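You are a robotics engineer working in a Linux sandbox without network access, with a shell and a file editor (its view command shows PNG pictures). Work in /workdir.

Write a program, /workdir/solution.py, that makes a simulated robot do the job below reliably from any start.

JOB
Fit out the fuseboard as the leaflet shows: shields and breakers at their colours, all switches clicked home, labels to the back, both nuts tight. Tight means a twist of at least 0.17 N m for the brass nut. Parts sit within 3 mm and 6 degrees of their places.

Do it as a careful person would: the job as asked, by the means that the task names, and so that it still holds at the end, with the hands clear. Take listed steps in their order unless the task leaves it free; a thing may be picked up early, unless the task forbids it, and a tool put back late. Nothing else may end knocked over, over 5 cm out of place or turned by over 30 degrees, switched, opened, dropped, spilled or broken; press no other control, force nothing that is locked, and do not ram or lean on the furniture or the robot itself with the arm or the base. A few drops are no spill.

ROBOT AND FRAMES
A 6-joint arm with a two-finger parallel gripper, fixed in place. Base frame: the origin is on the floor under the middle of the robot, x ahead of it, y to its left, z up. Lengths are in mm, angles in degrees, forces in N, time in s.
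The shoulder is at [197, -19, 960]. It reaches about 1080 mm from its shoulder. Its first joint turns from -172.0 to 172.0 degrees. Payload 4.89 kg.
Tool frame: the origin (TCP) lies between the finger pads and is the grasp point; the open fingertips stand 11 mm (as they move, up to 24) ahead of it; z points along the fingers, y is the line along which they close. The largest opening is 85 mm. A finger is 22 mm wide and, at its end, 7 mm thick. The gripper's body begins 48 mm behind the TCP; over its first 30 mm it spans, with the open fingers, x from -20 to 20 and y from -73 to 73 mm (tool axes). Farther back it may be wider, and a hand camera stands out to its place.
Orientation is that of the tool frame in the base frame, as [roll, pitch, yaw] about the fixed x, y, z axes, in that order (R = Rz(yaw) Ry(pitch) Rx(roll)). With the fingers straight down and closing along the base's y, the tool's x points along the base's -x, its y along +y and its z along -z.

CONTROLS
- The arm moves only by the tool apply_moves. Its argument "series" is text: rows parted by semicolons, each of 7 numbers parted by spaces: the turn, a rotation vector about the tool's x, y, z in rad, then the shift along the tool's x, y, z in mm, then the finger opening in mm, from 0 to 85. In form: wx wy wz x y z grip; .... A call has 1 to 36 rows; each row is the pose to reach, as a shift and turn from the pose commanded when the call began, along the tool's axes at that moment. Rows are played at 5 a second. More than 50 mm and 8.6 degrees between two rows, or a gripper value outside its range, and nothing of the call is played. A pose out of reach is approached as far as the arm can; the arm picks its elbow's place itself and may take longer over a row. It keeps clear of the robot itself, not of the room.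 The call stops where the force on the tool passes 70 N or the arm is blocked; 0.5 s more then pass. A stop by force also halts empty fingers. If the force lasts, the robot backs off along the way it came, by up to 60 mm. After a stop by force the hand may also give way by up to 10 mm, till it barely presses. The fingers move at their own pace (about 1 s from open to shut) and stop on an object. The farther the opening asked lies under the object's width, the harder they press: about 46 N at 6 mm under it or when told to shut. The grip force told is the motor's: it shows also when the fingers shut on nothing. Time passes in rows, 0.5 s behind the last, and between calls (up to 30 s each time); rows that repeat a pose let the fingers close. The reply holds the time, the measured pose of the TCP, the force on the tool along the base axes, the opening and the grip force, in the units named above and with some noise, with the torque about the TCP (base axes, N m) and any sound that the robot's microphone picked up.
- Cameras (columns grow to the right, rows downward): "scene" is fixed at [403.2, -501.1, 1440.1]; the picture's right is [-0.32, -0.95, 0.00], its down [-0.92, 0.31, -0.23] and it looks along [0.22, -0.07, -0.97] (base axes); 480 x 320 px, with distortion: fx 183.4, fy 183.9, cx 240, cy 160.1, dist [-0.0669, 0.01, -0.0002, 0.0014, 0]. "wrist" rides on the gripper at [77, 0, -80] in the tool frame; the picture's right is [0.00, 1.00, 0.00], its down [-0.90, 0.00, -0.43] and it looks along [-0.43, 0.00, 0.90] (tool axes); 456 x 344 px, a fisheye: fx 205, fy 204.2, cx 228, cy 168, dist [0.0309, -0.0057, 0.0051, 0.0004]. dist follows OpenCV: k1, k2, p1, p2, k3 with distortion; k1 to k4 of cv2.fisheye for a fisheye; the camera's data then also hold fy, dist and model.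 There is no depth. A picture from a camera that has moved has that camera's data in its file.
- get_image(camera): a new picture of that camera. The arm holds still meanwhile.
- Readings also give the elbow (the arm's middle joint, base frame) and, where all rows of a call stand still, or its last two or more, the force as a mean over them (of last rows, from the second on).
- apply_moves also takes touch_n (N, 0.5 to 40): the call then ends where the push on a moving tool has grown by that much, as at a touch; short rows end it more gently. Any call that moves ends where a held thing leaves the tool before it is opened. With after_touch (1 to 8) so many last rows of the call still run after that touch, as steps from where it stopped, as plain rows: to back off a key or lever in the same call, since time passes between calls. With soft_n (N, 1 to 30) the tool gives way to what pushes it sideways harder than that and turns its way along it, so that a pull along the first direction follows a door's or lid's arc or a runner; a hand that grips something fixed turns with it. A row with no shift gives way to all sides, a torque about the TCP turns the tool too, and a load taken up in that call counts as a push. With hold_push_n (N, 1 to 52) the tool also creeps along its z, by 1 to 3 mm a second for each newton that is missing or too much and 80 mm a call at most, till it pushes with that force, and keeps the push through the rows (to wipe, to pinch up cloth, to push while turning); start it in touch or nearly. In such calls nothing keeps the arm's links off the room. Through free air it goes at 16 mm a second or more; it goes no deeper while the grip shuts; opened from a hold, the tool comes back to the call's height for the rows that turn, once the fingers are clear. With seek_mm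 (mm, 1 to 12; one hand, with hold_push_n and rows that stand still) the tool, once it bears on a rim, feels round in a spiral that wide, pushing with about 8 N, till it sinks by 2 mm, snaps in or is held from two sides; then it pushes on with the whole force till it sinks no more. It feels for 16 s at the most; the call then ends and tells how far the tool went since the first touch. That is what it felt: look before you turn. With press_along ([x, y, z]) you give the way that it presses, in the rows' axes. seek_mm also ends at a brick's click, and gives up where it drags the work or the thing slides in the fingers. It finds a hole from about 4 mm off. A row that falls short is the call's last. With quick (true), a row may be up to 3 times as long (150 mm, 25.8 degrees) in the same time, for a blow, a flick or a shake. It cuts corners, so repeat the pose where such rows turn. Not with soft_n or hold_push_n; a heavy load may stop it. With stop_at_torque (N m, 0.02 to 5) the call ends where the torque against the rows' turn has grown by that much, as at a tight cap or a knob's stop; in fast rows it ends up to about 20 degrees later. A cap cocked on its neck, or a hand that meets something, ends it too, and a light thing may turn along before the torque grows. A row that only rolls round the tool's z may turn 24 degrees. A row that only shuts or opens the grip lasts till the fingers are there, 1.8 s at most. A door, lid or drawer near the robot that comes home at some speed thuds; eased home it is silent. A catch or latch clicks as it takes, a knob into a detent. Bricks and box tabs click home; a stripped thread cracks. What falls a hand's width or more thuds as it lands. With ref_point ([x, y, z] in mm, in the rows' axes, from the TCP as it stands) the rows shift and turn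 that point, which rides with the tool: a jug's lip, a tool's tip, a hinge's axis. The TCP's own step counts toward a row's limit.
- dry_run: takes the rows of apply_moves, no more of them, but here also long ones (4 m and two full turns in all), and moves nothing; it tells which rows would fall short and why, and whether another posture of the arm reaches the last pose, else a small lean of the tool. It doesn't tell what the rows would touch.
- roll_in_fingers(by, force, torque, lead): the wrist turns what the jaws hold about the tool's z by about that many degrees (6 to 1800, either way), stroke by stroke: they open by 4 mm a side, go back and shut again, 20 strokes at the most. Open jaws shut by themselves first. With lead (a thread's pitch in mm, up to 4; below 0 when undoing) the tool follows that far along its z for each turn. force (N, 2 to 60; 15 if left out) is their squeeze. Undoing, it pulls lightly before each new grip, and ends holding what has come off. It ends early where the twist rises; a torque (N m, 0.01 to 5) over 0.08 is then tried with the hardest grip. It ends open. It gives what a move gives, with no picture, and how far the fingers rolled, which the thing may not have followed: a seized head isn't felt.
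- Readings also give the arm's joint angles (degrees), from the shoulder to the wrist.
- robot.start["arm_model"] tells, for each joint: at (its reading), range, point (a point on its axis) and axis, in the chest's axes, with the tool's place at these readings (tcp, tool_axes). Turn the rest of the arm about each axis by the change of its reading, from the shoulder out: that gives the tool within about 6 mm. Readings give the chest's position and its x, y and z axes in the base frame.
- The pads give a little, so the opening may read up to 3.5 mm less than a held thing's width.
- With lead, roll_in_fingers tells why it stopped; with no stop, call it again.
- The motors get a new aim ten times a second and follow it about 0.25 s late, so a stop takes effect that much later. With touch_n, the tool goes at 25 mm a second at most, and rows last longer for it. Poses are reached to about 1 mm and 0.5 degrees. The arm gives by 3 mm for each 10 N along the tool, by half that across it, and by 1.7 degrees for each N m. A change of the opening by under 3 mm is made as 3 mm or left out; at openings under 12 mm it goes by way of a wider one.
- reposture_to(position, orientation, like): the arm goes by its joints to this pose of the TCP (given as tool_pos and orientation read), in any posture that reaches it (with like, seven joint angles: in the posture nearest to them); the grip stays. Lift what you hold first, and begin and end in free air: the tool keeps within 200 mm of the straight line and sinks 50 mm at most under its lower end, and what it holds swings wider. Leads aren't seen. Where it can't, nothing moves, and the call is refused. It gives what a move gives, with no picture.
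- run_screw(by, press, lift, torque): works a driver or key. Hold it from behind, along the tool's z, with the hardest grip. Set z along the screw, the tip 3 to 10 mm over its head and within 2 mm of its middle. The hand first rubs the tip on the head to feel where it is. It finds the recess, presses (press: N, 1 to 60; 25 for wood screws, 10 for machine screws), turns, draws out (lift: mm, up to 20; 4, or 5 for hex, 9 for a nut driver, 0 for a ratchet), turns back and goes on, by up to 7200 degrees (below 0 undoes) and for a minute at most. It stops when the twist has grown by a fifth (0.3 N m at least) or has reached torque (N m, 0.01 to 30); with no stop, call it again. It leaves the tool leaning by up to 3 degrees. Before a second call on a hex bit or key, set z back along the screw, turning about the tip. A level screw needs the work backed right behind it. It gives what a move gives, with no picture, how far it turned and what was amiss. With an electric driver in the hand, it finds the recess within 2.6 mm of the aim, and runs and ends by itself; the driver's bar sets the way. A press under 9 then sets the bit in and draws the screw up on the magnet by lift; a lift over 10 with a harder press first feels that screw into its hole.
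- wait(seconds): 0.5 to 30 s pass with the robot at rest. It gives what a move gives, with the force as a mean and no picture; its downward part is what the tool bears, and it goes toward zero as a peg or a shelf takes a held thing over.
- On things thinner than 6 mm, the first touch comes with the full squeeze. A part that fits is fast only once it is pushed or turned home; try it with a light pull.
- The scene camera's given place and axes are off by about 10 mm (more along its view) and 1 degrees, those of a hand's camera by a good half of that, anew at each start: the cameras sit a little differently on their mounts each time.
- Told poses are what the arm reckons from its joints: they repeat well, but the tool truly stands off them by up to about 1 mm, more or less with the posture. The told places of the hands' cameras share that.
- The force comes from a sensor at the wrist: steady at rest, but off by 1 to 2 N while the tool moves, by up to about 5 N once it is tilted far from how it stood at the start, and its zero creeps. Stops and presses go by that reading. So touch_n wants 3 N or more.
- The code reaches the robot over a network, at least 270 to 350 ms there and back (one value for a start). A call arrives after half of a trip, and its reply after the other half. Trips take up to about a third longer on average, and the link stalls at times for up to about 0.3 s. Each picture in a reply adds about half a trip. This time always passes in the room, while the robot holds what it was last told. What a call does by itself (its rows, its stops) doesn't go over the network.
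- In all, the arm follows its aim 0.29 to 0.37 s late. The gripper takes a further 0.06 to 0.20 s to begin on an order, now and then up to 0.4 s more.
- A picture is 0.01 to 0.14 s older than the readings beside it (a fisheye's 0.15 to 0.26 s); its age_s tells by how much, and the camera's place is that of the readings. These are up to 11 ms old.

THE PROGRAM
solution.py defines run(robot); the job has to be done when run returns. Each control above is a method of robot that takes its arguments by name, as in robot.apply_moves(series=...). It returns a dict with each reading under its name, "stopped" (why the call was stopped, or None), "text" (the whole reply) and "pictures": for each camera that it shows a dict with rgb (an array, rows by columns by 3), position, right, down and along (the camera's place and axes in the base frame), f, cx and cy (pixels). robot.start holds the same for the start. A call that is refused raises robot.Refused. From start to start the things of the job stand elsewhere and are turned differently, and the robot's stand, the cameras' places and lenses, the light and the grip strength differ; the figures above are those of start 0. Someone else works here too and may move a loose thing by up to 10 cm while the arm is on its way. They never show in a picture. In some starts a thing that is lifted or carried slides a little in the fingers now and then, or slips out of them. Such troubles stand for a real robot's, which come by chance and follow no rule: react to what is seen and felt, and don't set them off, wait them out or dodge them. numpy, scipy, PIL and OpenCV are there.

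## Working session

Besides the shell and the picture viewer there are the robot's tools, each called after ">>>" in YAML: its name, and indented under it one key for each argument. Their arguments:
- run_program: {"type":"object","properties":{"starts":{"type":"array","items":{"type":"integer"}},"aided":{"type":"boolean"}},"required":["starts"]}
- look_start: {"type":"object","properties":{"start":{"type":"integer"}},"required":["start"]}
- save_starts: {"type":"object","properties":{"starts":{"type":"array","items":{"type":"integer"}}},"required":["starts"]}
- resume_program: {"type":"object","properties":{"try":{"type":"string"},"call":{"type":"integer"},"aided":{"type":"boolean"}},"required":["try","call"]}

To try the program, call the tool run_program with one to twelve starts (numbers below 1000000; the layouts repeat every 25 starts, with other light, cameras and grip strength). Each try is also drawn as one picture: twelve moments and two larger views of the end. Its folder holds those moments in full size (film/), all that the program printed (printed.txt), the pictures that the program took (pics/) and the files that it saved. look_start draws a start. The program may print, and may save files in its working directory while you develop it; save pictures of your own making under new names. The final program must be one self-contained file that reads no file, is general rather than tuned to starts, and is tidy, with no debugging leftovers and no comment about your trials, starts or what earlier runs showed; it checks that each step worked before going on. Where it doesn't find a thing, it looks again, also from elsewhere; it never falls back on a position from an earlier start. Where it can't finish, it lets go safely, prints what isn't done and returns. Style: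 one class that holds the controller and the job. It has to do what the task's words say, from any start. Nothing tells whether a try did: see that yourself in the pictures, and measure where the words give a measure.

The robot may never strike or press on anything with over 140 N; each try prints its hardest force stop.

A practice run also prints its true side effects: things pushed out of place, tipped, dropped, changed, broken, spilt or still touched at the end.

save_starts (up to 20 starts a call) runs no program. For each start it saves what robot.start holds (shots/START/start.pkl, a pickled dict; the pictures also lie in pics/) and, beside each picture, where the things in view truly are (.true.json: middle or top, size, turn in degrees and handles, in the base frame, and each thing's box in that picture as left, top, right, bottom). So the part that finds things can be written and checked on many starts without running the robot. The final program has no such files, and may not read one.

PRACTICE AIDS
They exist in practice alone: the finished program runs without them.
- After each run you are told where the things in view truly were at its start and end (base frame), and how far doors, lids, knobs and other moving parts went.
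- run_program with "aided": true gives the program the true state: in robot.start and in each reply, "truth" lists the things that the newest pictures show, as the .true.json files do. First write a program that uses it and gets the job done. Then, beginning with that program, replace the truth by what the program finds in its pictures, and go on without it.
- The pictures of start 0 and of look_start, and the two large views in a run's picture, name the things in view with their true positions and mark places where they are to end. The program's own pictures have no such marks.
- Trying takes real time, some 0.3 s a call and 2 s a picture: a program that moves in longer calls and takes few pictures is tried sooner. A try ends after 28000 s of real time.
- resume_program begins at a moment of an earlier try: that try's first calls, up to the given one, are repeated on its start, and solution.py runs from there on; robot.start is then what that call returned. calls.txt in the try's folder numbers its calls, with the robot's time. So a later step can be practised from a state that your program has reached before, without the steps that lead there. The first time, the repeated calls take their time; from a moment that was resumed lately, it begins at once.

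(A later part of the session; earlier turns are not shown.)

```bash
cd /workdir/dev; ls; wc -l p[0-9]_*.py; cat p6_job.py
```

```text
__pycache__
all.sh
build.py
dv.py
e1.py
e2.py
ed.py
ex.py
footer.py
geo.py
he0.npy
lib0.py
meas.py
meas0.pkl
meas1.pkl
meas2.py
mk.sh
mkres.py
o.png
p1_geometry.py
p2_shapes.py
p3_vision.py
p4_search.py
p5_planning.py
p6_job.py
prog.py
prog_old.py
short.py
show.py
stat.sh
survey_sol.py
sv.py
sv2.py
t1.py
t_ab.py
t_ab2.py
t_cal.py
t_cases.py
t_col.py
t_col2.py
t_col3.py
t_cov.py
t_cov2.py
t_dim.py
t_drop.py
t_f.py
t_find.py
t_groove.py
t_h2.py
t_hunt.py
t_ih.py
t_ih2.py
t_keep.py
t_lint.py
t_lost.py
t_map.py
t_mem.py
t_miss.py
t_nut.py
t_nut2.py
t_ov.py
t_plan.py
t_plan2.py
t_reg.py
t_seed.py
t_tmp.py
t_why.py
t_z.py
t_z2.py
x_a.py
x_flip.py
x_res.py
x_stop.py
   181 p1_geometry.py
   213 p2_shapes.py
   207 p3_vision.py
   417 p4_search.py
   386 p5_planning.py
   688 p6_job.py
  2092 total


# -------------------------------------------------------------------------------------------- job

CALIBRATION_VIEWS = (((-70, -70, 260), -90, 0), ((0, -190, 210), -90, 30), ((60, -40, 240), 0, 0),
                     ((170, -40, 200), 0, 25), ((70, -70, 260), -90, 0), ((-60, -40, 240), 180, 0),
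                     ((-170, -40, 200), 180, 25))
OVER_BOARD = ((-110, -50), (0, -70), (110, -50))
OVER_TRAY = ((-210, -20), (-340, 0), (-440, -60), (-330, -130), (-440, -200), (-310, -250), (-200, -150), (-130, -250),
             (0, -200), (130, -260), (260, -270), (390, -250), (380, -130), (250, -150), (320, -50), (180, -70))
SEARCH_POINTS = np.array([(x, y, z) for x in range(-520, 400, 8) for y in range(-256, 230, 8)
                          for z in (5, 20, 35, 50, 70, 100)
                          if (y < 140 or x < -200) and (z < 60 or abs(x) < 170 and abs(y) < 70)])
SHIELD_SEAT, BREAKER_SEAT, MAIN_SEAT, COVER_SEAT, NUT_SEAT, COVER_RELEASE = 42.0, 59.3, 57.0, 55.3, 71.8, 87.8
# How far above its seat a part stands when it begins to go in.
ENTRY = {'shield': 5.0, 'breaker': 23.5, 'main': 14.0, 'cover': 12.0, 'nut': 11.4}
NUT_TORQUE, ATTEMPTS, SURVEYS, SEEN = 0.25, 26, 4, 0.48


class Trouble(Exception):
    """A step went wrong; the job can go on after a new look."""


def places_to_fill():
    """The leaflet's steps in order, each with the poses in the board frame at which its part is home
    and the later part, if any, that pins it down."""
    def place(name, shape, x, z, headings, label=None, under=None):
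        homes = pose(turn('z', np.c_[headings]), (x, 0, z))
        return Record(name=name, shape=shape, homes=homes, label=label, under=under, part=None)

    ways = list(enumerate(zip(COLOURS, POCKETS)))
    return ([place(f'{colour} shield', SHIELDS[k], x, SHIELD_SEAT, [0, 180], under=f'{colour} breaker')
             for k, (colour, x) in ways]
            + [place(f'{colour} breaker', BREAKER, x, BREAKER_SEAT, [0], label=k) for k, (colour, x) in ways]
            + [place('main switch', MAIN, MAIN_POCKET, MAIN_SEAT, [0]),
               place('cover frame', COVER, 0, COVER_SEAT, [0, 180], under='left nut')]
            + [place(f'{side} nut', NUT, x, NUT_SEAT, np.arange(0, 360, 15))
               for side, x in (('left', -STUD), ('right', STUD))])


def likely_poses(shape):
    """Groups of poses, in the board frame, to try before a search by colour."""
    if shape is COVER:
        propped = [turn('y', tilt) for tilt in (-27, -18, -9, 9, 18, 27)]
        propped += [turn('x', tilt) for tilt in (-50, -25, 25, 50)]
        attitudes = [pose(R, (z + abs(R[2]) @ (165, 49, 6)) * UP) for R in propped for z in (0, BOARD_TOP)]
        attitudes = np.array(attitudes + [shift(0, 0, z) for z in (6, 52, 92)])
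        spots = pose(turn('z', np.arange(0, 180, 9)[:, None])[:, None],
                     [(x, y, 0) for x in range(-150, 151, 25) for y in range(-241, 60, 20)])
        return [(spots.reshape(-1, 1, 4, 4) @ attitudes).reshape(-1, 4, 4)]
    return [slot @ pose(turn('z', np.arange(0, 360, 15)[:, None, None].repeat(5, 1).reshape(-1, 1)),
                        np.tile(np.vstack([np.zeros(3), 10 * spokes(4)]), (24, 1))) for slot in slots_for(shape)]


class FuseboardJob:
    """Drives the robot, keeps track of the parts and fits them one by one."""

    def __init__(self, robot):
        self.robot = robot
        self.clicks = 0
        self.note(robot.start)
        self.aim, self.grip = self.tool, 85.0
        self.correction, self.board, self.grey = pose(), None, None
        self.places, self.loose, self.held = places_to_fill(), [], None
        self.lost_at, self.surveys, self.audit_due = None, 0, False

    # ------------------------------------------------------------------------------------- moving

    def note(self, reply):
        """Take in a reply's readings. Tells why the robot stopped short, if it did."""
        self.tool = pose(turn('xyz', reply['orientation']), reply['tool_pos'])
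        self.gap, self.force = reply['finger_gap'], np.array(reply.get('mean force', reply['contact_force']))
        sounds = ' '.join(row for row in reply['text'].split('\n') if row.startswith('heard'))
        self.clicks += 'snap' in sounds or 'click' in sounds
        return reply['stopped'] or ('out of reach' if 'out of reach' in reply['text'] else None)

    def play(self, poses, **options):
        """Move through tool poses. Tells why the robot stopped short, if it did."""
        rows = [row for a, b in zip([self.aim] + list(poses), poses) for row in line(a, b, 45, 8.2)]
        for first in range(0, len(rows), 36):
            steps = untwist(inv(self.aim) @ np.array(rows[first:first + 36]))
            series = '; '.join(' '.join(f'{v:.5f}' for v in (*np.radians(step[3:]), *step[:3], self.grip))
                               for step in steps)
            stopped = self.note(self.robot.apply_moves(series=series, **options))
            self.aim = self.tool if stopped else rows[first:first + 36][-1]
            if stopped and self.held and 'left the tool' in stopped:
                self.lose_hold()
            if stopped:
                return stopped
        return None

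    def glide(self, poses):
        """Move through free air, where the measured pose also keeps the commanded one true."""
        stopped = self.play(list(poses) + [poses[-1]])
        if stopped:
            raise Trouble(stopped)
        mm, degrees = apart(self.aim, self.tool)
        self.aim = self.aim @ twist((1 if mm > 2.5 or degrees > 1.5 else 0.3) * untwist(inv(self.aim) @ self.tool))

    def feel(self, goal, force, slow=0.0):
        """Move straight to a pose, the last stretch slowly, until a touch. Tells whether there was one."""
        start, way = self.aim, goal[:3, 3] - self.aim[:3, 3]
        direction = way / (norm(way) + 1e-9)
        brake = moved(goal, -min(slow, norm(way)) * direction)
        stopped = self.play(line(start, brake, 5, 2) + line(brake, goal, 1.5) + [goal], touch_n=force)
        if stopped and 'blocked' in stopped:
            raise Trouble(stopped)
        if stopped and "row's line" in stopped:
            self.aim = moved(goal, dot(self.tool[:3, 3] - goal[:3, 3], direction) * direction)
        return bool(stopped)

    def seek(self, force, width):
        """Press down and feel round for the hole."""
        down = [float(v) for v in -self.aim[2, :3]]
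        self.play([self.aim] * 3, hold_push_n=force, seek_mm=width, press_along=down)
        self.aim = self.tool

        self.grip = min(opening, 85.0)
        self.play([self.aim])

    def travel(self, goal):
        """Go to a pose, high enough to pass over everything."""
        boxes = np.vstack([finger_boxes(min(self.grip, self.gap), max(self.grip, self.gap)), HAND_BODY])
        if self.held:
            corners = corners_of(placed(inv(self.held.hold), self.held.part.shape.boxes)).reshape(-1, 3)
            boxes = np.vstack([boxes, box(*zip(corners.min(0), corners.max(0)))])
        obstacles = self.obstacles(self.held and self.held.part)
        track = track_for(self.aim, goal, boxes, obstacles)
        if track is None:
            raise Trouble('no clear way for the arm')
        if self.held:
            track = kept_low(track, self.aim, goal, boxes, np.vstack([obstacles, placed(self.board, LOW_THINGS)]))
        self.glide([track[0], *track[::2], track[-1], goal])

    def swing(self, goal):
        """Go to a pose high over the bench by the joints' straight way."""
        self.glide(joint_line(joints_for(self.aim), joints_for(within_reach(goal))))

    # ------------------------------------------------------------------------------------- seeing

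    def look(self):
        view = view_of(self.robot.get_image(camera='wrist')['pictures']['wrist'], self.correction,
                       self.gap + (4 if self.held else 0))
        if self.board is not None:
            self.grey = prepare(view, self.board, self.grey).grey
        return view

    def find_board(self):
        """Look round for the board and calibrate the camera on it. Gives two views over it."""
        first = np.clip(heading_of(self.tool[:3, 3] - ARM_ROOT), -80, 45)
        for bearing in (first, -60, -85, -30, 0, 35, -70, -45):
            seen = []
            for side in (0, 70):
                self.swing(pose(turn('z', bearing), ARM_ROOT) @ camera_at((440, side, 220), 180, 15))
                seen.append(spot_board(self.look()))
                if seen[-1] is None:
                    break
            if seen[-1] is None or apart(*seen)[0] > 40:
                continue
            views = []
            for place in CALIBRATION_VIEWS:
                self.swing(level(seen[0]) @ camera_at(*place))
                views.append(self.look())
            sightings = [(view, spot_board(view)) for view in views]
            sightings = [(view, T) for view, T in sightings if T is not None and apart(T, seen[0])[0] < 70]
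            if len(sightings) < 3:
                continue
            board, correction = rough_calibration(sightings)
            for view in views:
                view.camera = view.told @ correction
            board, correction, share = calibrate(views, board, correction, (5, 4, 3, 2, 2, 2))
            if share > 0.75:
                self.board, self.correction = board, correction
                self.grey = prepare(views[0], board, None).grey
                return [views[0], prepare(views[4], board, self.grey)]
        raise Trouble('the board is not to be seen')

    def refit_board(self, views):
        """The tray lies loose on the bench: keep the board's pose up to date."""
        board, share = fit_edges(views, self.board, BOARD, blocks_of(self.things()), (4, 3, 2, 1.5, 1.5),
                                 (1, 1, 0.01, 0.002, 0.002, 0.3))
        if share > 0.45:
            for place in self.places:
                if place.part:
                    place.part.pose = board @ inv(self.board) @ place.part.pose
            self.board = board

    def things(self, *left_out):
        fitted = [place.part for place in self.places if place.part]
        return [thing for thing in self.loose + fitted if not any(thing is other for other in left_out)]

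    def obstacles(self, *left_out):
        return np.vstack([furniture(self.board), blocks_of(self.things(*left_out))])

    def survey(self, spots, height=220):
        """Views from above some spots of the tray."""
        views, self.grip = [], 85.0
        for x, y in spots:
            self.travel(within_reach(self.board @ camera_at((x, y, height), -90)))
            views.append(self.look())
        return views

    def track(self, part, views):
        """Bring a part's pose up to date. Tells whether the views show it."""
        found = follow(views, self.board, part.shape, self.things(part), part.pose)
        if found.quality > SEEN:
            facing = dot(found.pose[:3, 2], part.pose[:3, 2])
            part.grooved &= abs(facing) > 0.7
            part.pose = turned_over(found.pose, part.shape) if part.grooved and facing < 0 else found.pose
            if part.shape is BREAKER:
                part.label = 0.3 * part.label + label_of(views, part, self.things(part))
        return found.quality > SEEN

    def check_face(self, part, views, limit):
        """Turn the pose of a shield or a nut over if the views show its underside where its top was thought
        to be, or the reverse. Glare can hide a shield's grooves, so a plain face counts only until they
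        have been seen. Tells whether the pose was turned."""
        seen = faces_seen(views, part, self.things(part))
        part.grooved |= part.shape is not NUT and any(marks > limit for _, marks in seen)
        wrong = sum(side * (marks - limit) for side, marks in seen if marks > limit or not part.grooved) > 0
        if wrong:
            part.pose = turned_over(part.pose, part.shape)
        return wrong

    def missing(self, shape):
        return sum(place.shape is shape for place in self.places) - sum(thing.shape is shape for thing in self.things())

    def forget(self, part):
        self.loose, self.lost_at = [thing for thing in self.loose if thing is not part], part.pose[:3, 3]

    def take_stock(self, views, points):
        """Check on the loose parts that the views cover, and search them for those that are missing."""
        for part in list(self.loose):
            near = [view for view in nearest_views(views, part.pose[:3, 3], 4)
                    if apart(view.camera, part.pose)[0] < 300]
            if len(near) > 1 and not self.track(part, near):
                self.forget(part)
        for shape in (COVER, BREAKER, MAIN, *SHIELDS, NUT):
            missing = self.missing(shape)
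            likely = [self.board @ poses for poses in likely_poses(shape)] if missing else []
            for part in search(views, self.board, shape, self.things(), points, likely, missing):
                part.failed, part.doubted, part.fast, part.grooved, part.moves = [], None, False, False, 0
                part.label = label_of(views, part, self.things()) if shape is BREAKER else None
                self.loose.append(part)

    def hunt(self):
        """Look for missing parts where one was last seen, or else all over the tray from new spots.
        A missing cover may be propped up, so the hand then keeps higher."""
        points, lost_at, self.lost_at = apply(self.board, SEARCH_POINTS), self.lost_at, None
        if lost_at is not None:
            middle = np.clip(apply(inv(self.board), lost_at)[:2], (-400, -170), (320, 60))
            spots = middle + (0, -45) + 85 * spokes(5)[:, :2]
            points = points[norm((points - lost_at)[:, :2], axis=1) < 230]
        else:
            self.surveys += 1
            spots = OVER_BOARD + OVER_TRAY + 35 * spokes(5)[2 * self.surveys % 5, :2]
        self.take_stock(self.survey(spots, 290 if self.missing(COVER) else 220), points)
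        self.lost_at = None

    def part_for(self, place):
        """The loose part that is meant for a place, if it is known."""
        home = self.board @ place.homes[0]
< truncated lines 345-437 >
...rs no proper grasp across its corners, and lay it down anew."""
        move = skew_grasp(part, self.obstacles(part))
        if move is None:
            self.forget(part)
            raise Trouble(f'no grasp for a {part.shape.kind}')
        self.pick(move, views)
        move.width = self.gap
        self.lift(50)
        self.set_down()

    def pick(self, move, views):
        """Close the fingers on a part, after a last look that it is still there."""
        part, self.grip = move.part, move.opening
        self.travel(backed_off(part.pose @ move.hold))
        views = views + [self.look()]
        last = follow(views[-1:], self.board, part.shape, self.things(part), part.pose)
        now, then = (project(views[-1], apply(T, part.shape.boxes[0, :3])) for T in (last.pose, part.pose))
        confirmed = part.doubted is not None and apart(part.doubted, part.pose)[0] < 2.5
        if not confirmed and (last.quality < SEEN - 0.1 or norm(now - then) > 4):
            part.doubted = part.pose
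            raise Trouble(f'a {part.shape.kind} seems to have moved')
        part.pose = settle(views, self.board, part, self.things(part))
        grasp = part.pose @ move.hold
        self.glide([backed_off(grasp, STANDOFF - 10)])
        self.feel(grasp, 5, 4)
        if apart(self.tool, grasp)[0] < 4:
            self.set_grip(0)
            if move.narrowest < self.gap < move.width + 3:
                self.held = move
                return
        part.failed.append(grasp)
        self.let_go(move.opening)
        raise Trouble(f'the grasp on a {part.shape.kind} failed')

    def lift(self, height):
        """Raise the held part, or let go of it if it is caught on something."""
        move, grasp = self.held, self.aim
        caught = self.feel(moved(grasp, height * UP), 18)
        self.still_held()
        if caught:
            move.part.failed.append(grasp)
            self.let_go(move.opening)
            raise Trouble(f'a {move.part.shape.kind} is caught')
        move.part.failed, move.part.fast = [], False

    def let_go(self, opening):
        """Open the fingers and draw the hand back."""
        self.set_grip(opening)
        self.held = None
        self.glide([backed_off(self.aim, 15), backed_off(self.aim, 50)])

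    def lose_hold(self):
        move, self.held, self.audit_due = self.held, None, True
        move.part.pose = self.tool @ inv(move.hold)
        self.forget(move.part)
        raise Trouble(f'a {move.part.shape.kind} slipped out of the fingers')

    def still_held(self):
        move = self.held
        move.part.pose = self.tool @ inv(move.hold)
        if self.gap < min(move.width - 11, 0.6 * move.width):
            self.lose_hold()

    def bring_over(self, move, height):
        """Carry the held part over its rest, see how it sits in the fingers, and line it up."""
        part = move.part
        for _ in range(3):
            self.travel(moved(move.rest, height * UP) @ move.hold)
            self.still_held()
            view = self.look()
            found = follow_in_hand(view, self.board, part.shape, self.things(part), view.tool @ inv(move.hold))
            if found.quality < SEEN - 0.18 and found.share < 0.56:
                raise Trouble(f'a {part.shape.kind} sits badly in the fingers')
            mm, degrees = apart(view.tool @ inv(move.hold), found.pose)
            part.pose = found.pose
            if part.shape.kind == 'shield' and self.check_face(part, [view], 1.5):
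                move.rest = turned_over(move.rest, part.shape)
            move.hold = inv(part.pose) @ view.tool
            if move.seats and move.rest[2, 2] < 0:
                raise Trouble('a shield is upside down')
            if move.seats:
                rest = inv(self.board) @ move.rest
                self.refit_board([view])
                move.rest = self.board @ rest
            if mm < 4 and degrees < 5:
                break
        if hand_room((move.rest @ move.hold)[None], move.boxes, self.obstacles(part))[0] < -2.5:
            raise Trouble(f'a {part.shape.kind} has shifted too far in the fingers')
        self.glide([moved(move.rest, (height - 8) * UP) @ move.hold])

    def height_over(self, move):
        """How far the held part is above its rest."""
        self.still_held()
        return move.part.pose[2, 3] - move.rest[2, 3]

    def strayed(self, move):
        """Whether feeling round has taken the held part away from its rest."""
        self.still_held()
        return norm((move.part.pose - move.rest)[:2, 3]) > 5

    def lower(self, move, entry, short=0.0):
        """Lower the held part until it bears, feeling for the hole if it stops on a rim.
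        It should get to within a short way of its rest."""
        for _ in range(3):
            self.bring_over(move, entry + 24)
            beyond = 3 if entry else 8
            self.feel(moved(move.rest, (short - beyond) * UP) @ move.hold, 4, entry + 3 - short + beyond)
            if entry and short + 2.8 < self.height_over(move) < entry + 4:
                self.seek(8, 4)
            if self.height_over(move) < short + 2.8 and not self.strayed(move):
                return
            self.feel(moved(self.aim, 12 * UP), 25)
        raise Trouble(f'a {move.part.shape.kind} does not go down')

    def set_down(self):
        """Put the held part down on a free spot of the mat, as it hangs in the fingers."""
        move, obstacles = self.held, self.obstacles(self.held.part)
        if move.part.shape is COVER:
            rests = cover_rests(self.board, move.hold)
        else:
            stance = self.board[:3, :3].T @ move.part.pose[:3, :3]
            rests = mat_rests(self.board, move.part, [stance], obstacles, [self.board[:3, 3]])
            rests = rests[np.isfinite(vacancy(move.part.shape, rests, obstacles, 3.0))]
        tools = rests @ move.hold
        room = hand_room(pose(EYE, 15 * UP) @ tools, move.boxes, obstacles, 12.0)
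        value = room - apart(self.aim, tools)[1] / 30 - rests[:, 2, 3] / 10
        goal = tools[value.argmax()] if room.max(initial=-1) > 0 else self.aim
        self.travel(moved(goal, 40 * UP))
        self.feel(moved(goal, -15 * UP), 4, 35)
        self.still_held()
        self.let_go(self.gap + 14)

    def click_home(self, part):
        """Press a switch down until it clicks: by its ends, and if the pads slip, with a fingertip."""
        clicks, start = self.clicks, self.aim
        for depth in range(8, 29, 4):
            goal = moved(start, -depth * UP)
            if self.play(line(self.aim, goal, 2) + [goal] * 2) or self.clicks > clicks or self.force[2] > 36:
                break
        self.glide([moved(self.aim, (self.tool[2, 3] - self.aim[2, 3]) * UP)])
        part.fast = self.clicks > clicks
        if not part.fast:
            resting = self.force[2]
            self.play([moved(self.aim, 2.5 * UP)] * 4)
            part.fast = self.force[2] < min(resting, 0) - 3.5
            self.play([moved(self.aim, -2.5 * UP)] * 2)
        self.let_go(self.held.opening)
        if not part.fast:
            body = part.shape.boxes[0]
            self.touch_with_tips(apply(part.pose, (0, 7, body[2] + body[5])))
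            for force in (40, 52):
                if self.clicks == clicks:
                    self.play([self.aim] * 10, hold_push_n=force)
            self.aim, part.fast = self.tool, self.clicks > clicks
            self.glide([moved(self.aim, 50 * UP)])

    def touch_with_tips(self, point, doubt=6.0):
        """Bring the shut fingertips down on a point, or on what they meet a little above it."""
        headings = heading_of(self.board[:3, 0]) + np.c_[[0, 180]]
        tools = pose(turn('z', headings) @ FINGERS_DOWN, point + fingertip(0) * UP)
        tool = tools[np.nan_to_num(abs(joints_for(tools)[:, 5]), nan=999).argmin()]
        self.grip = 0.0
        self.travel(moved(tool, (doubt + 19) * UP))
        if not self.feel(moved(tool, -8 * UP), 4, doubt + 8):
            self.glide([moved(tool, 30 * UP)])
            raise Trouble('the fingertips met nothing')

    def tighten(self, move):
        """Run a nut down its stud until it is tight."""
        self.seek(6, 3)
        if self.strayed(move):
            raise Trouble('a nut has missed its stud')
        for _ in range(6):
            stopped = self.note(self.robot.roll_in_fingers(by=1800, force=15, torque=NUT_TORQUE, lead=1.0))
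            self.aim = self.tool
            if stopped:
                move.part.fast = 'twist' in stopped
                break
        self.let_go(move.opening)

    def ease_cover(self):
        """Feel that both ends of the cover are down. One that hangs on its stud is rubbed about until it drops."""
        hung = False
        for end in apply(self.board, [(x, 0, COVER_SEAT + 6) for x in (-130, 130)]):
            self.touch_with_tips(end, 28)
            if self.tool[2, 3] - fingertip(0) > end[2] + 2.5:
                self.seek(5, 5)
                hung = True
            self.glide([moved(self.aim, 60 * UP)])
        if hung:
            raise Trouble('the cover hung on a stud')

    def fasten(self, move, place):
        part = move.part
        part.pose = self.home_near(move.rest, place)
        if part.shape is NUT:
            self.tighten(move)
        elif part.shape in (BREAKER, MAIN):
            self.click_home(part)
        else:
            self.let_go(move.width + 7)

    def carry_out(self, move, place):
        """Lift the held part and put it where the move says."""
        part, kind = move.part, move.part.shape.kind
        self.lift(14 + ENTRY[kind])
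        part.moves = 0 if move.seats else part.moves + 1
        if move.seats:
            self.lower(move, ENTRY[kind], {'nut': 5.4, 'breaker': 1.5, 'main': 1.5, 'cover': 2.0}.get(kind, 0.0))
            self.fasten(move, place)
        else:
            self.lower(move, ENTRY[kind] if move.slotted else 0.0)
            self.let_go(move.opening)

    # -------------------------------------------------------------------------------------- the job

    def fitted(self, part, place):
        """Whether a part is home and fast. Where the cover only looks nearly so, the fingertips decide."""
        if self.at_home(part, place):
            return part.fast or part.shape.kind in ('shield', 'cover')
        sideways, height, degrees = self.offset(part, place)
        if part.shape is not COVER or sideways > 9 or height > 29 or degrees > 16 or part.moves > 2:
            return False
        part.pose, part.moves = self.home_near(part.pose, place), part.moves + 1
        self.ease_cover()
        return True

    def drive_home(self, part, place, views):
        """Press or turn a part that is engaged in its place."""
        height = self.offset(part, place)[1]
        part.pose = moved(self.home_near(part.pose, place), height * UP)
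        move = best_move(part, SEATING[part.shape.kind], part.pose[None], np.zeros(1), furniture(self.board),
                         blocks_of(self.things(part)), -1.5)
        if move is None:
            raise Trouble(f'no grasp for the {place.name}')
        self.pick(move, views)
        self.feel(moved(self.aim, -(height + 1) * UP), 4, 10)
        self.fasten(move, place)

    def move_on(self, part, place, views):
        """Take a loose part one move nearer to its place, or clear another out of its way."""
        part.pose = settle(views, self.board, part, self.things(part))
        move = self.next_move(part, place)
        if move and move.part is not part:
            part, blocked, views = move.part, part, self.inspect(move.part)
            part.pose = settle(views, self.board, part, self.things(part))
            move = self.move_aside(part, blocked, place, 1.2) or self.move_aside(part, blocked, place, -1.5)
        if move:
            self.pick(move, views)
            self.carry_out(move, place)
        else:
            self.straighten(part, views)

    def advance(self, place):
        """Look at a place's part, and either see it home or take it one step nearer."""
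        part = self.part_for(place)
        views = self.inspect(part)
        if part is not self.part_for(place):
            return
        if self.fitted(part, place):
            self.loose, place.part = [thing for thing in self.loose if thing is not part], part
            part.pose, part.moves, self.surveys = self.home_near(part.pose, place), 0, 0
            self.audit_due |= place.name in ('white shield', 'main switch', 'right nut')
        elif self.engaged(part, place):
            self.drive_home(part, place, views)
        else:
            self.move_on(part, place, views)

    def recover(self):
        """After trouble: get the hand free and empty."""
        self.play([moved(self.aim, 15 * UP)] * 3, touch_n=20)
        if self.held:
            self.still_held()
            self.set_down()
        self.play([moved(self.aim, 30 * UP)] * 2)

    def attempt(self, step, *arguments):
        """Take a step. Tells whether it went well."""
        try:
            step(*arguments)
        except (Trouble, ValueError, self.robot.Refused) as trouble:
            print(f'Trouble: {trouble}')
            return False
        return True

    def begin(self):
        self.take_stock(self.find_board() + self.survey(OVER_TRAY), apply(self.board, SEARCH_POINTS))

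    def go_on(self, place):
        """Take the step that is most pressing on the way to filling a place."""
        if self.held:
            self.recover()
        elif self.lost_at is not None:
            self.hunt()
        elif self.audit_due and self.board_in_sight():
            self.audit()
        elif self.part_for(place) is None:
            self.hunt()
        else:
            self.advance(place)

    def work(self):
        attempts = {place.name: 0 for place in self.places}
        while self.audit_due or not all(place.part for place in self.places):
            place = next((place for place in self.places if not place.part), self.places[-1])
            attempts[place.name] += 1
            if attempts[place.name] > ATTEMPTS or self.surveys >= SURVEYS and self.part_for(place) is None:
                break
            if not self.attempt(self.go_on, place):
                self.attempt(self.recover)

    def put_down(self):
        self.feel(moved(self.aim, -150 * UP), 4)
        self.let_go(self.gap + 14)

    def withdraw(self):
        self.grip = 85.0
        self.travel(within_reach(self.board @ camera_at((0, -200, 300), -90)))

    def run(self):
        if not self.attempt(self.begin):
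            self.attempt(self.recover)
        if self.board is not None:
            self.work()
            if self.held:
                self.attempt(self.put_down)
            self.attempt(self.withdraw)
        undone = [place.name for place in self.places if not place.part]
        print('Not done: ' + ', '.join(undone) if undone else 'The fuseboard is fitted out.')


def run(robot):
    FuseboardJob(robot).run()
```

```bash
cd /workdir/dev; sed -n 250,352p p6_job.py
```

```text
        points, lost_at, self.lost_at = apply(self.board, SEARCH_POINTS), self.lost_at, None
        if lost_at is not None:
            middle = np.clip(apply(inv(self.board), lost_at)[:2], (-400, -170), (320, 60))
            spots = middle + (0, -45) + 85 * spokes(5)[:, :2]
            points = points[norm((points - lost_at)[:, :2], axis=1) < 230]
        else:
            self.surveys += 1
            spots = OVER_BOARD + OVER_TRAY + 35 * spokes(5)[2 * self.surveys % 5, :2]
        self.take_stock(self.survey(spots, 290 if self.missing(COVER) else 220), points)
        self.lost_at = None

    def part_for(self, place):
        """The loose part that is meant for a place, if it is known."""
        home = self.board @ place.homes[0]
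        parts = [part for part in self.loose if part.shape is place.shape]
        parts.sort(key=lambda part: apart(home, part.pose)[0])
        if place.label is None or not parts:
            return parts[0] if parts else None
        labels = [other.label for other in self.places if other.label is not None and not other.part]
        shares = np.array([part.label[labels] / (part.label.sum() + 0.5) for part in parts])
        return next((parts[row] for row, column in zip(*linear_sum_assignment(shares, maximize=True))
                     if labels[column] == place.label), None)

    def inspect(self, part):
        """Look at a part and its neighbours closely, from two sides."""
        views, self.grip = [], 85.0
        for vantage in vantages(self.board, part, self.aim, self.obstacles()):
            self.travel(vantage)
            views.append(self.look())
        if not views or not self.track(part, views):
            self.forget(part)
            raise Trouble(f'a {part.shape.kind} is not where it was')
        if part.shape.kind in ('shield', 'nut'):
            self.check_face(part, views, 1.0)
        for other in self.loose:
            if other is not part and apart(other.pose, part.pose)[0] < 90 and not self.track(other, views):
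                self.forget(other)
        return views

    def board_in_sight(self):
        """Whether no loose or missing part can be hiding the fitted ones."""
        corners = apply(inv(self.board), corners_of(blocks_of(self.loose)).reshape(-1, 3))
        return len(self.things()) == len(self.places) and not inside(corners, box(165, 45, (30, 200))).any()

    def audit(self):
        """Look over the fitted parts, and take up again any that does not show in its place."""
        self.audit_due = False
        views = self.survey(OVER_BOARD)
        self.refit_board(views)
        filled = [place.name for place in self.places if place.part]
        for place in self.places:
            part = place.part
            if not part or place.under in filled:
                continue
            if self.track(part, views) and self.at_home(part, place):
                part.pose = self.home_near(part.pose, place)
            else:
                place.part = None
                self.loose.append(part)

    def home_near(self, T, place):
        homes = self.board @ place.homes
        return homes[apart(homes, T)[1].argmin()]

    def offset(self, part, place):
        """How far a part is from its nearest home: sideways, upwards and by its turn."""
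        step = untwist(inv(self.home_near(part.pose, place)) @ part.pose)
        return norm(step[:2]), step[2], lean(part.pose[:3, 2]) if part.shape is NUT else norm(step[3:])

    def at_home(self, part, place):
        """Whether a part shows in its place. Blades or studs centre the cover and what is fast,
        so there the height tells most."""
        sideways, height, degrees = self.offset(part, place)
        most_shift = 5.5 if part.fast or part.shape is COVER else 2.8
        most_turn = 20 if part.shape is NUT else 10 if part.fast else 5.5
        return sideways < most_shift and -4 < height < 2.8 and degrees < most_turn

    def engaged(self, part, place):
        """Whether a switch or nut is on its way home already, and only wants pressing or turning."""
        sideways, height, degrees = self.offset(part, place)
        return part.shape.kind in ('breaker', 'main', 'nut') and sideways < 3.5 and -4 < height < 9 and degrees < 14

    # ----------------------------------------------------------------------------------- handling

    def move_aside(self, other, part, place, least):
        """A move that takes another part away from a part and its place; or None."""
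        shunned = (part.pose[:3, 3], apply(self.board, place.homes[0, :3, 3]))
        return plan_aside(other, shunned, self.board, blocks_of(self.things(other)), least)

    def next_move(self, part, place):
        """The next move towards getting a part to its place, which may be to clear another out of the way; or None."""
        homes = self.board @ shift(0, 0, COVER_RELEASE - COVER_SEAT if part.shape is COVER else 0) @ place.homes
        nearness = [min(apart(part.pose, other.pose)[0], apart(homes[0], other.pose)[0]) for other in self.loose]
        neighbours = [self.loose[k] for k in np.argsort(nearness)
                      if self.loose[k] is not part and nearness[k] < 100 + part.shape.boxes[0, 3]]
        for least in (1.2, 0.0, -1.5)[min(part.moves // 3, 2):]:
            move = plan(part, homes, self.board, blocks_of(self.things(part)), least)
            for other in neighbours:
                move = move or (plan(part, homes, self.board, blocks_of(self.things(part, other)), least)
                                and self.move_aside(other, part, place, least))
            if move:
                return move
        crowding = [other for other in neighbours if room_of(blocks_of([other])[None], blocks_of([part]), 40.0) < 40]
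```

```bash
cd /workdir; ls runs | tail -12; awk '{ if ($1+0>=1150 && $1+0<=1700) print }' runs/033_start33/log.txt | cut -c1-170 | head -90
```

```text
030_start42
030_start51
031_start32
032_start31
033_start29
033_start30
033_start33
033_start36
033_start37
033_start39
033_start43
033_start48
1154     gap 51.9 (-324.9 30.5 40.0|0 0 0)  ERR(-0 -1 -0 t0/0)
1161     follow_in_hand main v169 q0.69 a9355 (94.0 0.8 95.5|-0 -0 0) moved 0.5/0.0 ERR(-1 -0 0 t0/0) prior ERR(-1 -0 0 t0/0)
1161     refit [ 0.2  -0.08 -0.09]
1166     call (92.3 0.3 91.7) F [ 0.6 -0.2 -0.3] g 51.9 row 14: TOUCH; the commanded pose now lies on the row's line
1166     height 5.2 F-0.3
1175     call (92.4 1.4 88.2) F [ 0.1 -0.5  5.6] g 51.9 row 3: SANK; the commanded pose is now the measured one the tool went since the first touch: [1.0, -0.6, -3.4]
1175     height 1.7 F5.6
1177     call (92.5 0.9 86.9) F [-1.  -5.8 14.2] g 51.9  heard: snap
1182     fast True
1182 == advance main switch call 556
1188     follow main v[170, 171] q0.78 a16249 (92.5 0.8 57.4|0 0 0) moved 1.0/0.4 ERR(-1 -1 0 t0/0)
1188    DONE main switch [0.9 0.4 0.4] 
1188 == audit
1199     refit [-0.14  0.11  0.09]
1199     follow breaker v[172, 173, 174] q0.81 a7408 (-97.9 0.5 59.6|1 -1 0) moved 0.5/1.2 ERR(-0 -1 -1 t1/0)
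1199     follow breaker v[172, 173, 174] q0.75 a8874 (-68.0 0.2 59.7|0 -0 1) moved 0.5/0.6 ERR(0 -1 -0 t0/0)
1199     follow breaker v[172, 173, 174] q0.77 a9069 (-38.3 -0.0 59.7|-1 1 0) moved 0.5/1.1 ERR(0 -1 -1 t1/0)
1199     follow breaker v[172, 173, 174] q0.75 a8667 (-7.9 0.4 60.0|1 0 -0) moved 0.8/0.8 ERR(0 0 -0 t1/0)
1199     follow breaker v[172, 173, 174] q0.69 a8812 (21.5 0.5 59.8|0 0 0) moved 0.8/0.4 ERR(-1 -1 -0 t0/0)
1199     follow breaker v[172, 173, 174] q0.75 a9398 (51.7 0.3 59.9|-0 0 0) moved 0.8/0.4 ERR(-0 -1 -0 t0/0)
1199     follow main v[172, 173, 174] q0.77 a16329 (93.0 0.7 56.8|0 -0 0) moved 0.7/0.5 ERR(-0 -0 -0 t0/0)
1199 == advance cover frame call 566
1208     follow cover v[175, 176] q0.92 a30190 (-0.1 -161.2 5.0|-0 -0 -180) moved 0.7/1.7 ERR(0 -1 -1 t0/0)
1208   pick cover (-0.1 -161.2 6.0|-0 0 -180) w20/42 lean 0/0 -> (0.0 0.0 87.8|0 0 180)
1213     follow cover v[177] q0.99 a13663 (-0.0 -161.1 5.4|-0 -2 180) moved 0.7/1.1 ERR(0 -1 -1 t1/0)
1221     gap 21.2 (-0.1 -161.1 6.0|0 -0 180)  ERR(0 -1 -0 t0/0)
1226 ## INJECT cover (0.4 0.3 123.7|-0 -0 180)
1226 !! TROUBLE a cover slipped out of the fingers
1229 == hunt True
1246     search cover want 1: q0.62(-5.9 -24.9 -3.8|-2 -10 -179)
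1246 == audit
1271     refit [-0.06  0.46  0.01]
1271     follow breaker v[183, 184, 185] q0.82 a7376 (-97.4 0.2 59.6|1 -2 0) moved 0.7/2.0 ERR(0 -0 -1 t2/0)
1271     follow breaker v[183, 184, 185] q0.77 a8795 (-67.8 0.1 59.8|0 -1 1) moved 0.5/1.2 ERR(0 -1 -0 t1/0)
1271     follow breaker v[183, 184, 185] q0.76 a9069 (-38.2 -0.3 59.6|-0 0 1) moved 0.5/0.9 ERR(0 -1 -1 t1/0)
1271     follow breaker v[183, 184, 185] q0.77 a8672 (-7.8 -0.0 60.1|1 -0 -0) moved 0.8/0.9 ERR(0 0 -0 t1/0)
1271     follow breaker v[183, 184, 185] q0.72 a8789 (21.8 -0.2 59.7|0 -0 0) moved 0.5/0.4 ERR(-1 -1 -1 t0/0)
1271     follow breaker v[183, 184, 185] q0.78 a9379 (51.8 -0.3 59.9|0 0 0) moved 0.7/0.4 ERR(-0 -1 -0 t0/0)
1271     follow main v[183, 184, 185] q0.76 a16244 (93.1 0.2 56.7|-0 -0 1) moved 0.4/0.7 ERR(-0 -0 -1 t0/0)
1271 == advance cover frame call 595
1279     follow cover v[186, 187] q0.45 a758 (-0.8 -25.3 -5.7|-0 12 180) moved 5.3/1.8 ERR(-1 71 -38 t7/33)
1279 !! TROUBLE a cover is not where it was
1283 == hunt True
1298     search cover want 1: q0.63(16.6 7.7 -6.5|-2 1 -180)
1298 == advance cover frame call 611
1321     follow cover v[193, 194] q0.66 a0 (9.9 12.9 -8.1|0 2 -180) moved 8.6/1.5 ERR(9 109 -40 t1/33)
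1330     follow nut v[195, 196] q0.91 a1076 (-168.3 85.0 9.7|-8 -3 -180) moved 1.0/2.3 ERR(0 -1 -1 t5/0)
1330   pick nut (-167.9 85.3 10.5|-0 -0 -180) w25/41 lean 0/0 -> (-258.0 -87.0 10.5|0 -0 180)
1335     follow nut v[197] q0.85 a863 (-168.1 83.2 14.4|-3 -2 -12) moved 4.4/167.4 ERR(0 -2 4 t3/0)
1342     gap 24.9 (-167.9 85.3 10.5|-0 0 -180)  ERR(0 -0 0 t0/0)
1348     follow_in_hand nut v198 q0.74 a1311 (-257.6 -87.8 33.9|0 -0 -180) moved 0.5/0.0 ERR(-0 -1 -0 t0/0) prior ERR(-0 -0 -0 t0/0)
1352     call (-258.2 -86.4 30.3) F [ 0.6 -0.7 -0.3] g 24.9 row 8: TOUCH; the commanded pose now lies on the row's line,
1352     height 0.1 F-0.3
1355 == advance cover frame call 631
1364     follow cover v[199, 200] q0.36 a0 (12.1 13.0 -9.2|0 -2 180) moved 2.4/0.6 ERR(12 109 -41 t2/33)
1364 !! TROUBLE a cover is not where it was
1368 == hunt True
1383     search cover want 1: q0.74(-23.4 -28.0 -8.2|-2 -1 180)
1383 == advance cover frame call 647
1402     follow cover v[206, 207] q0.38 a1036 (-23.4 -27.2 -8.0|-2 -0 179) moved 0.8/0.4 ERR(-24 69 -40 t1/33)
1402 !! TROUBLE a cover is not where it was
1406 == hunt True
1422     search cover want 1: 
1422 == hunt False
1500     follow nut v[216, 213] q0.91 a551 (-246.5 7.4 6.2|16 -9 115) moved 4.3/166.2 ERR(-2 1 -4 t15/0)
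1500     follow nut v[222, 219] q0.95 a558 (-257.5 -87.0 8.5|1 -2 180) moved 2.3/1.6 ERR(1 -1 -2 t2/0)
1500     search cover want 1: 
1500 == hunt False
1584     follow nut v[235, 236] q0.94 a578 (-245.2 5.4 8.9|-4 2 -66) moved 3.6/177.9 ERR(-0 -1 -1 t4/0)
1584     follow nut v[235, 236, 238, 241] q0.99 a1123 (-257.9 -86.6 8.6|3 -4 180) moved 0.6/1.8 ERR(0 -0 -2 t3/0)
1584     search cover want 1: 
1584 == hunt False
1670     follow nut v[254, 255] q0.94 a587 (-245.0 6.5 9.4|8 -7 114) moved 1.2/179.8 ERR(-0 0 -1 t9/0)
1670     follow nut v[257, 260] q0.94 a563 (-258.4 -86.6 7.6|1 -6 180) moved 1.1/1.5 ERR(-0 -0 -3 t4/0)
1670     search cover want 1: q0.62(0.8 -97.1 30.8|34 -0 0)
1670 == advance cover frame call 777
1698     follow cover v[270, 271] q0.61 a29751 (0.5 -97.2 31.4|34 -0 -0) moved 0.7/0.1 ERR(-0 -1 -1 t34/33)
1698   pick cover (0.5 -97.2 31.4|34 -0 -0) w20/42 lean 34/0 -> (-0.0 -0.0 87.8|0 0 0)
```

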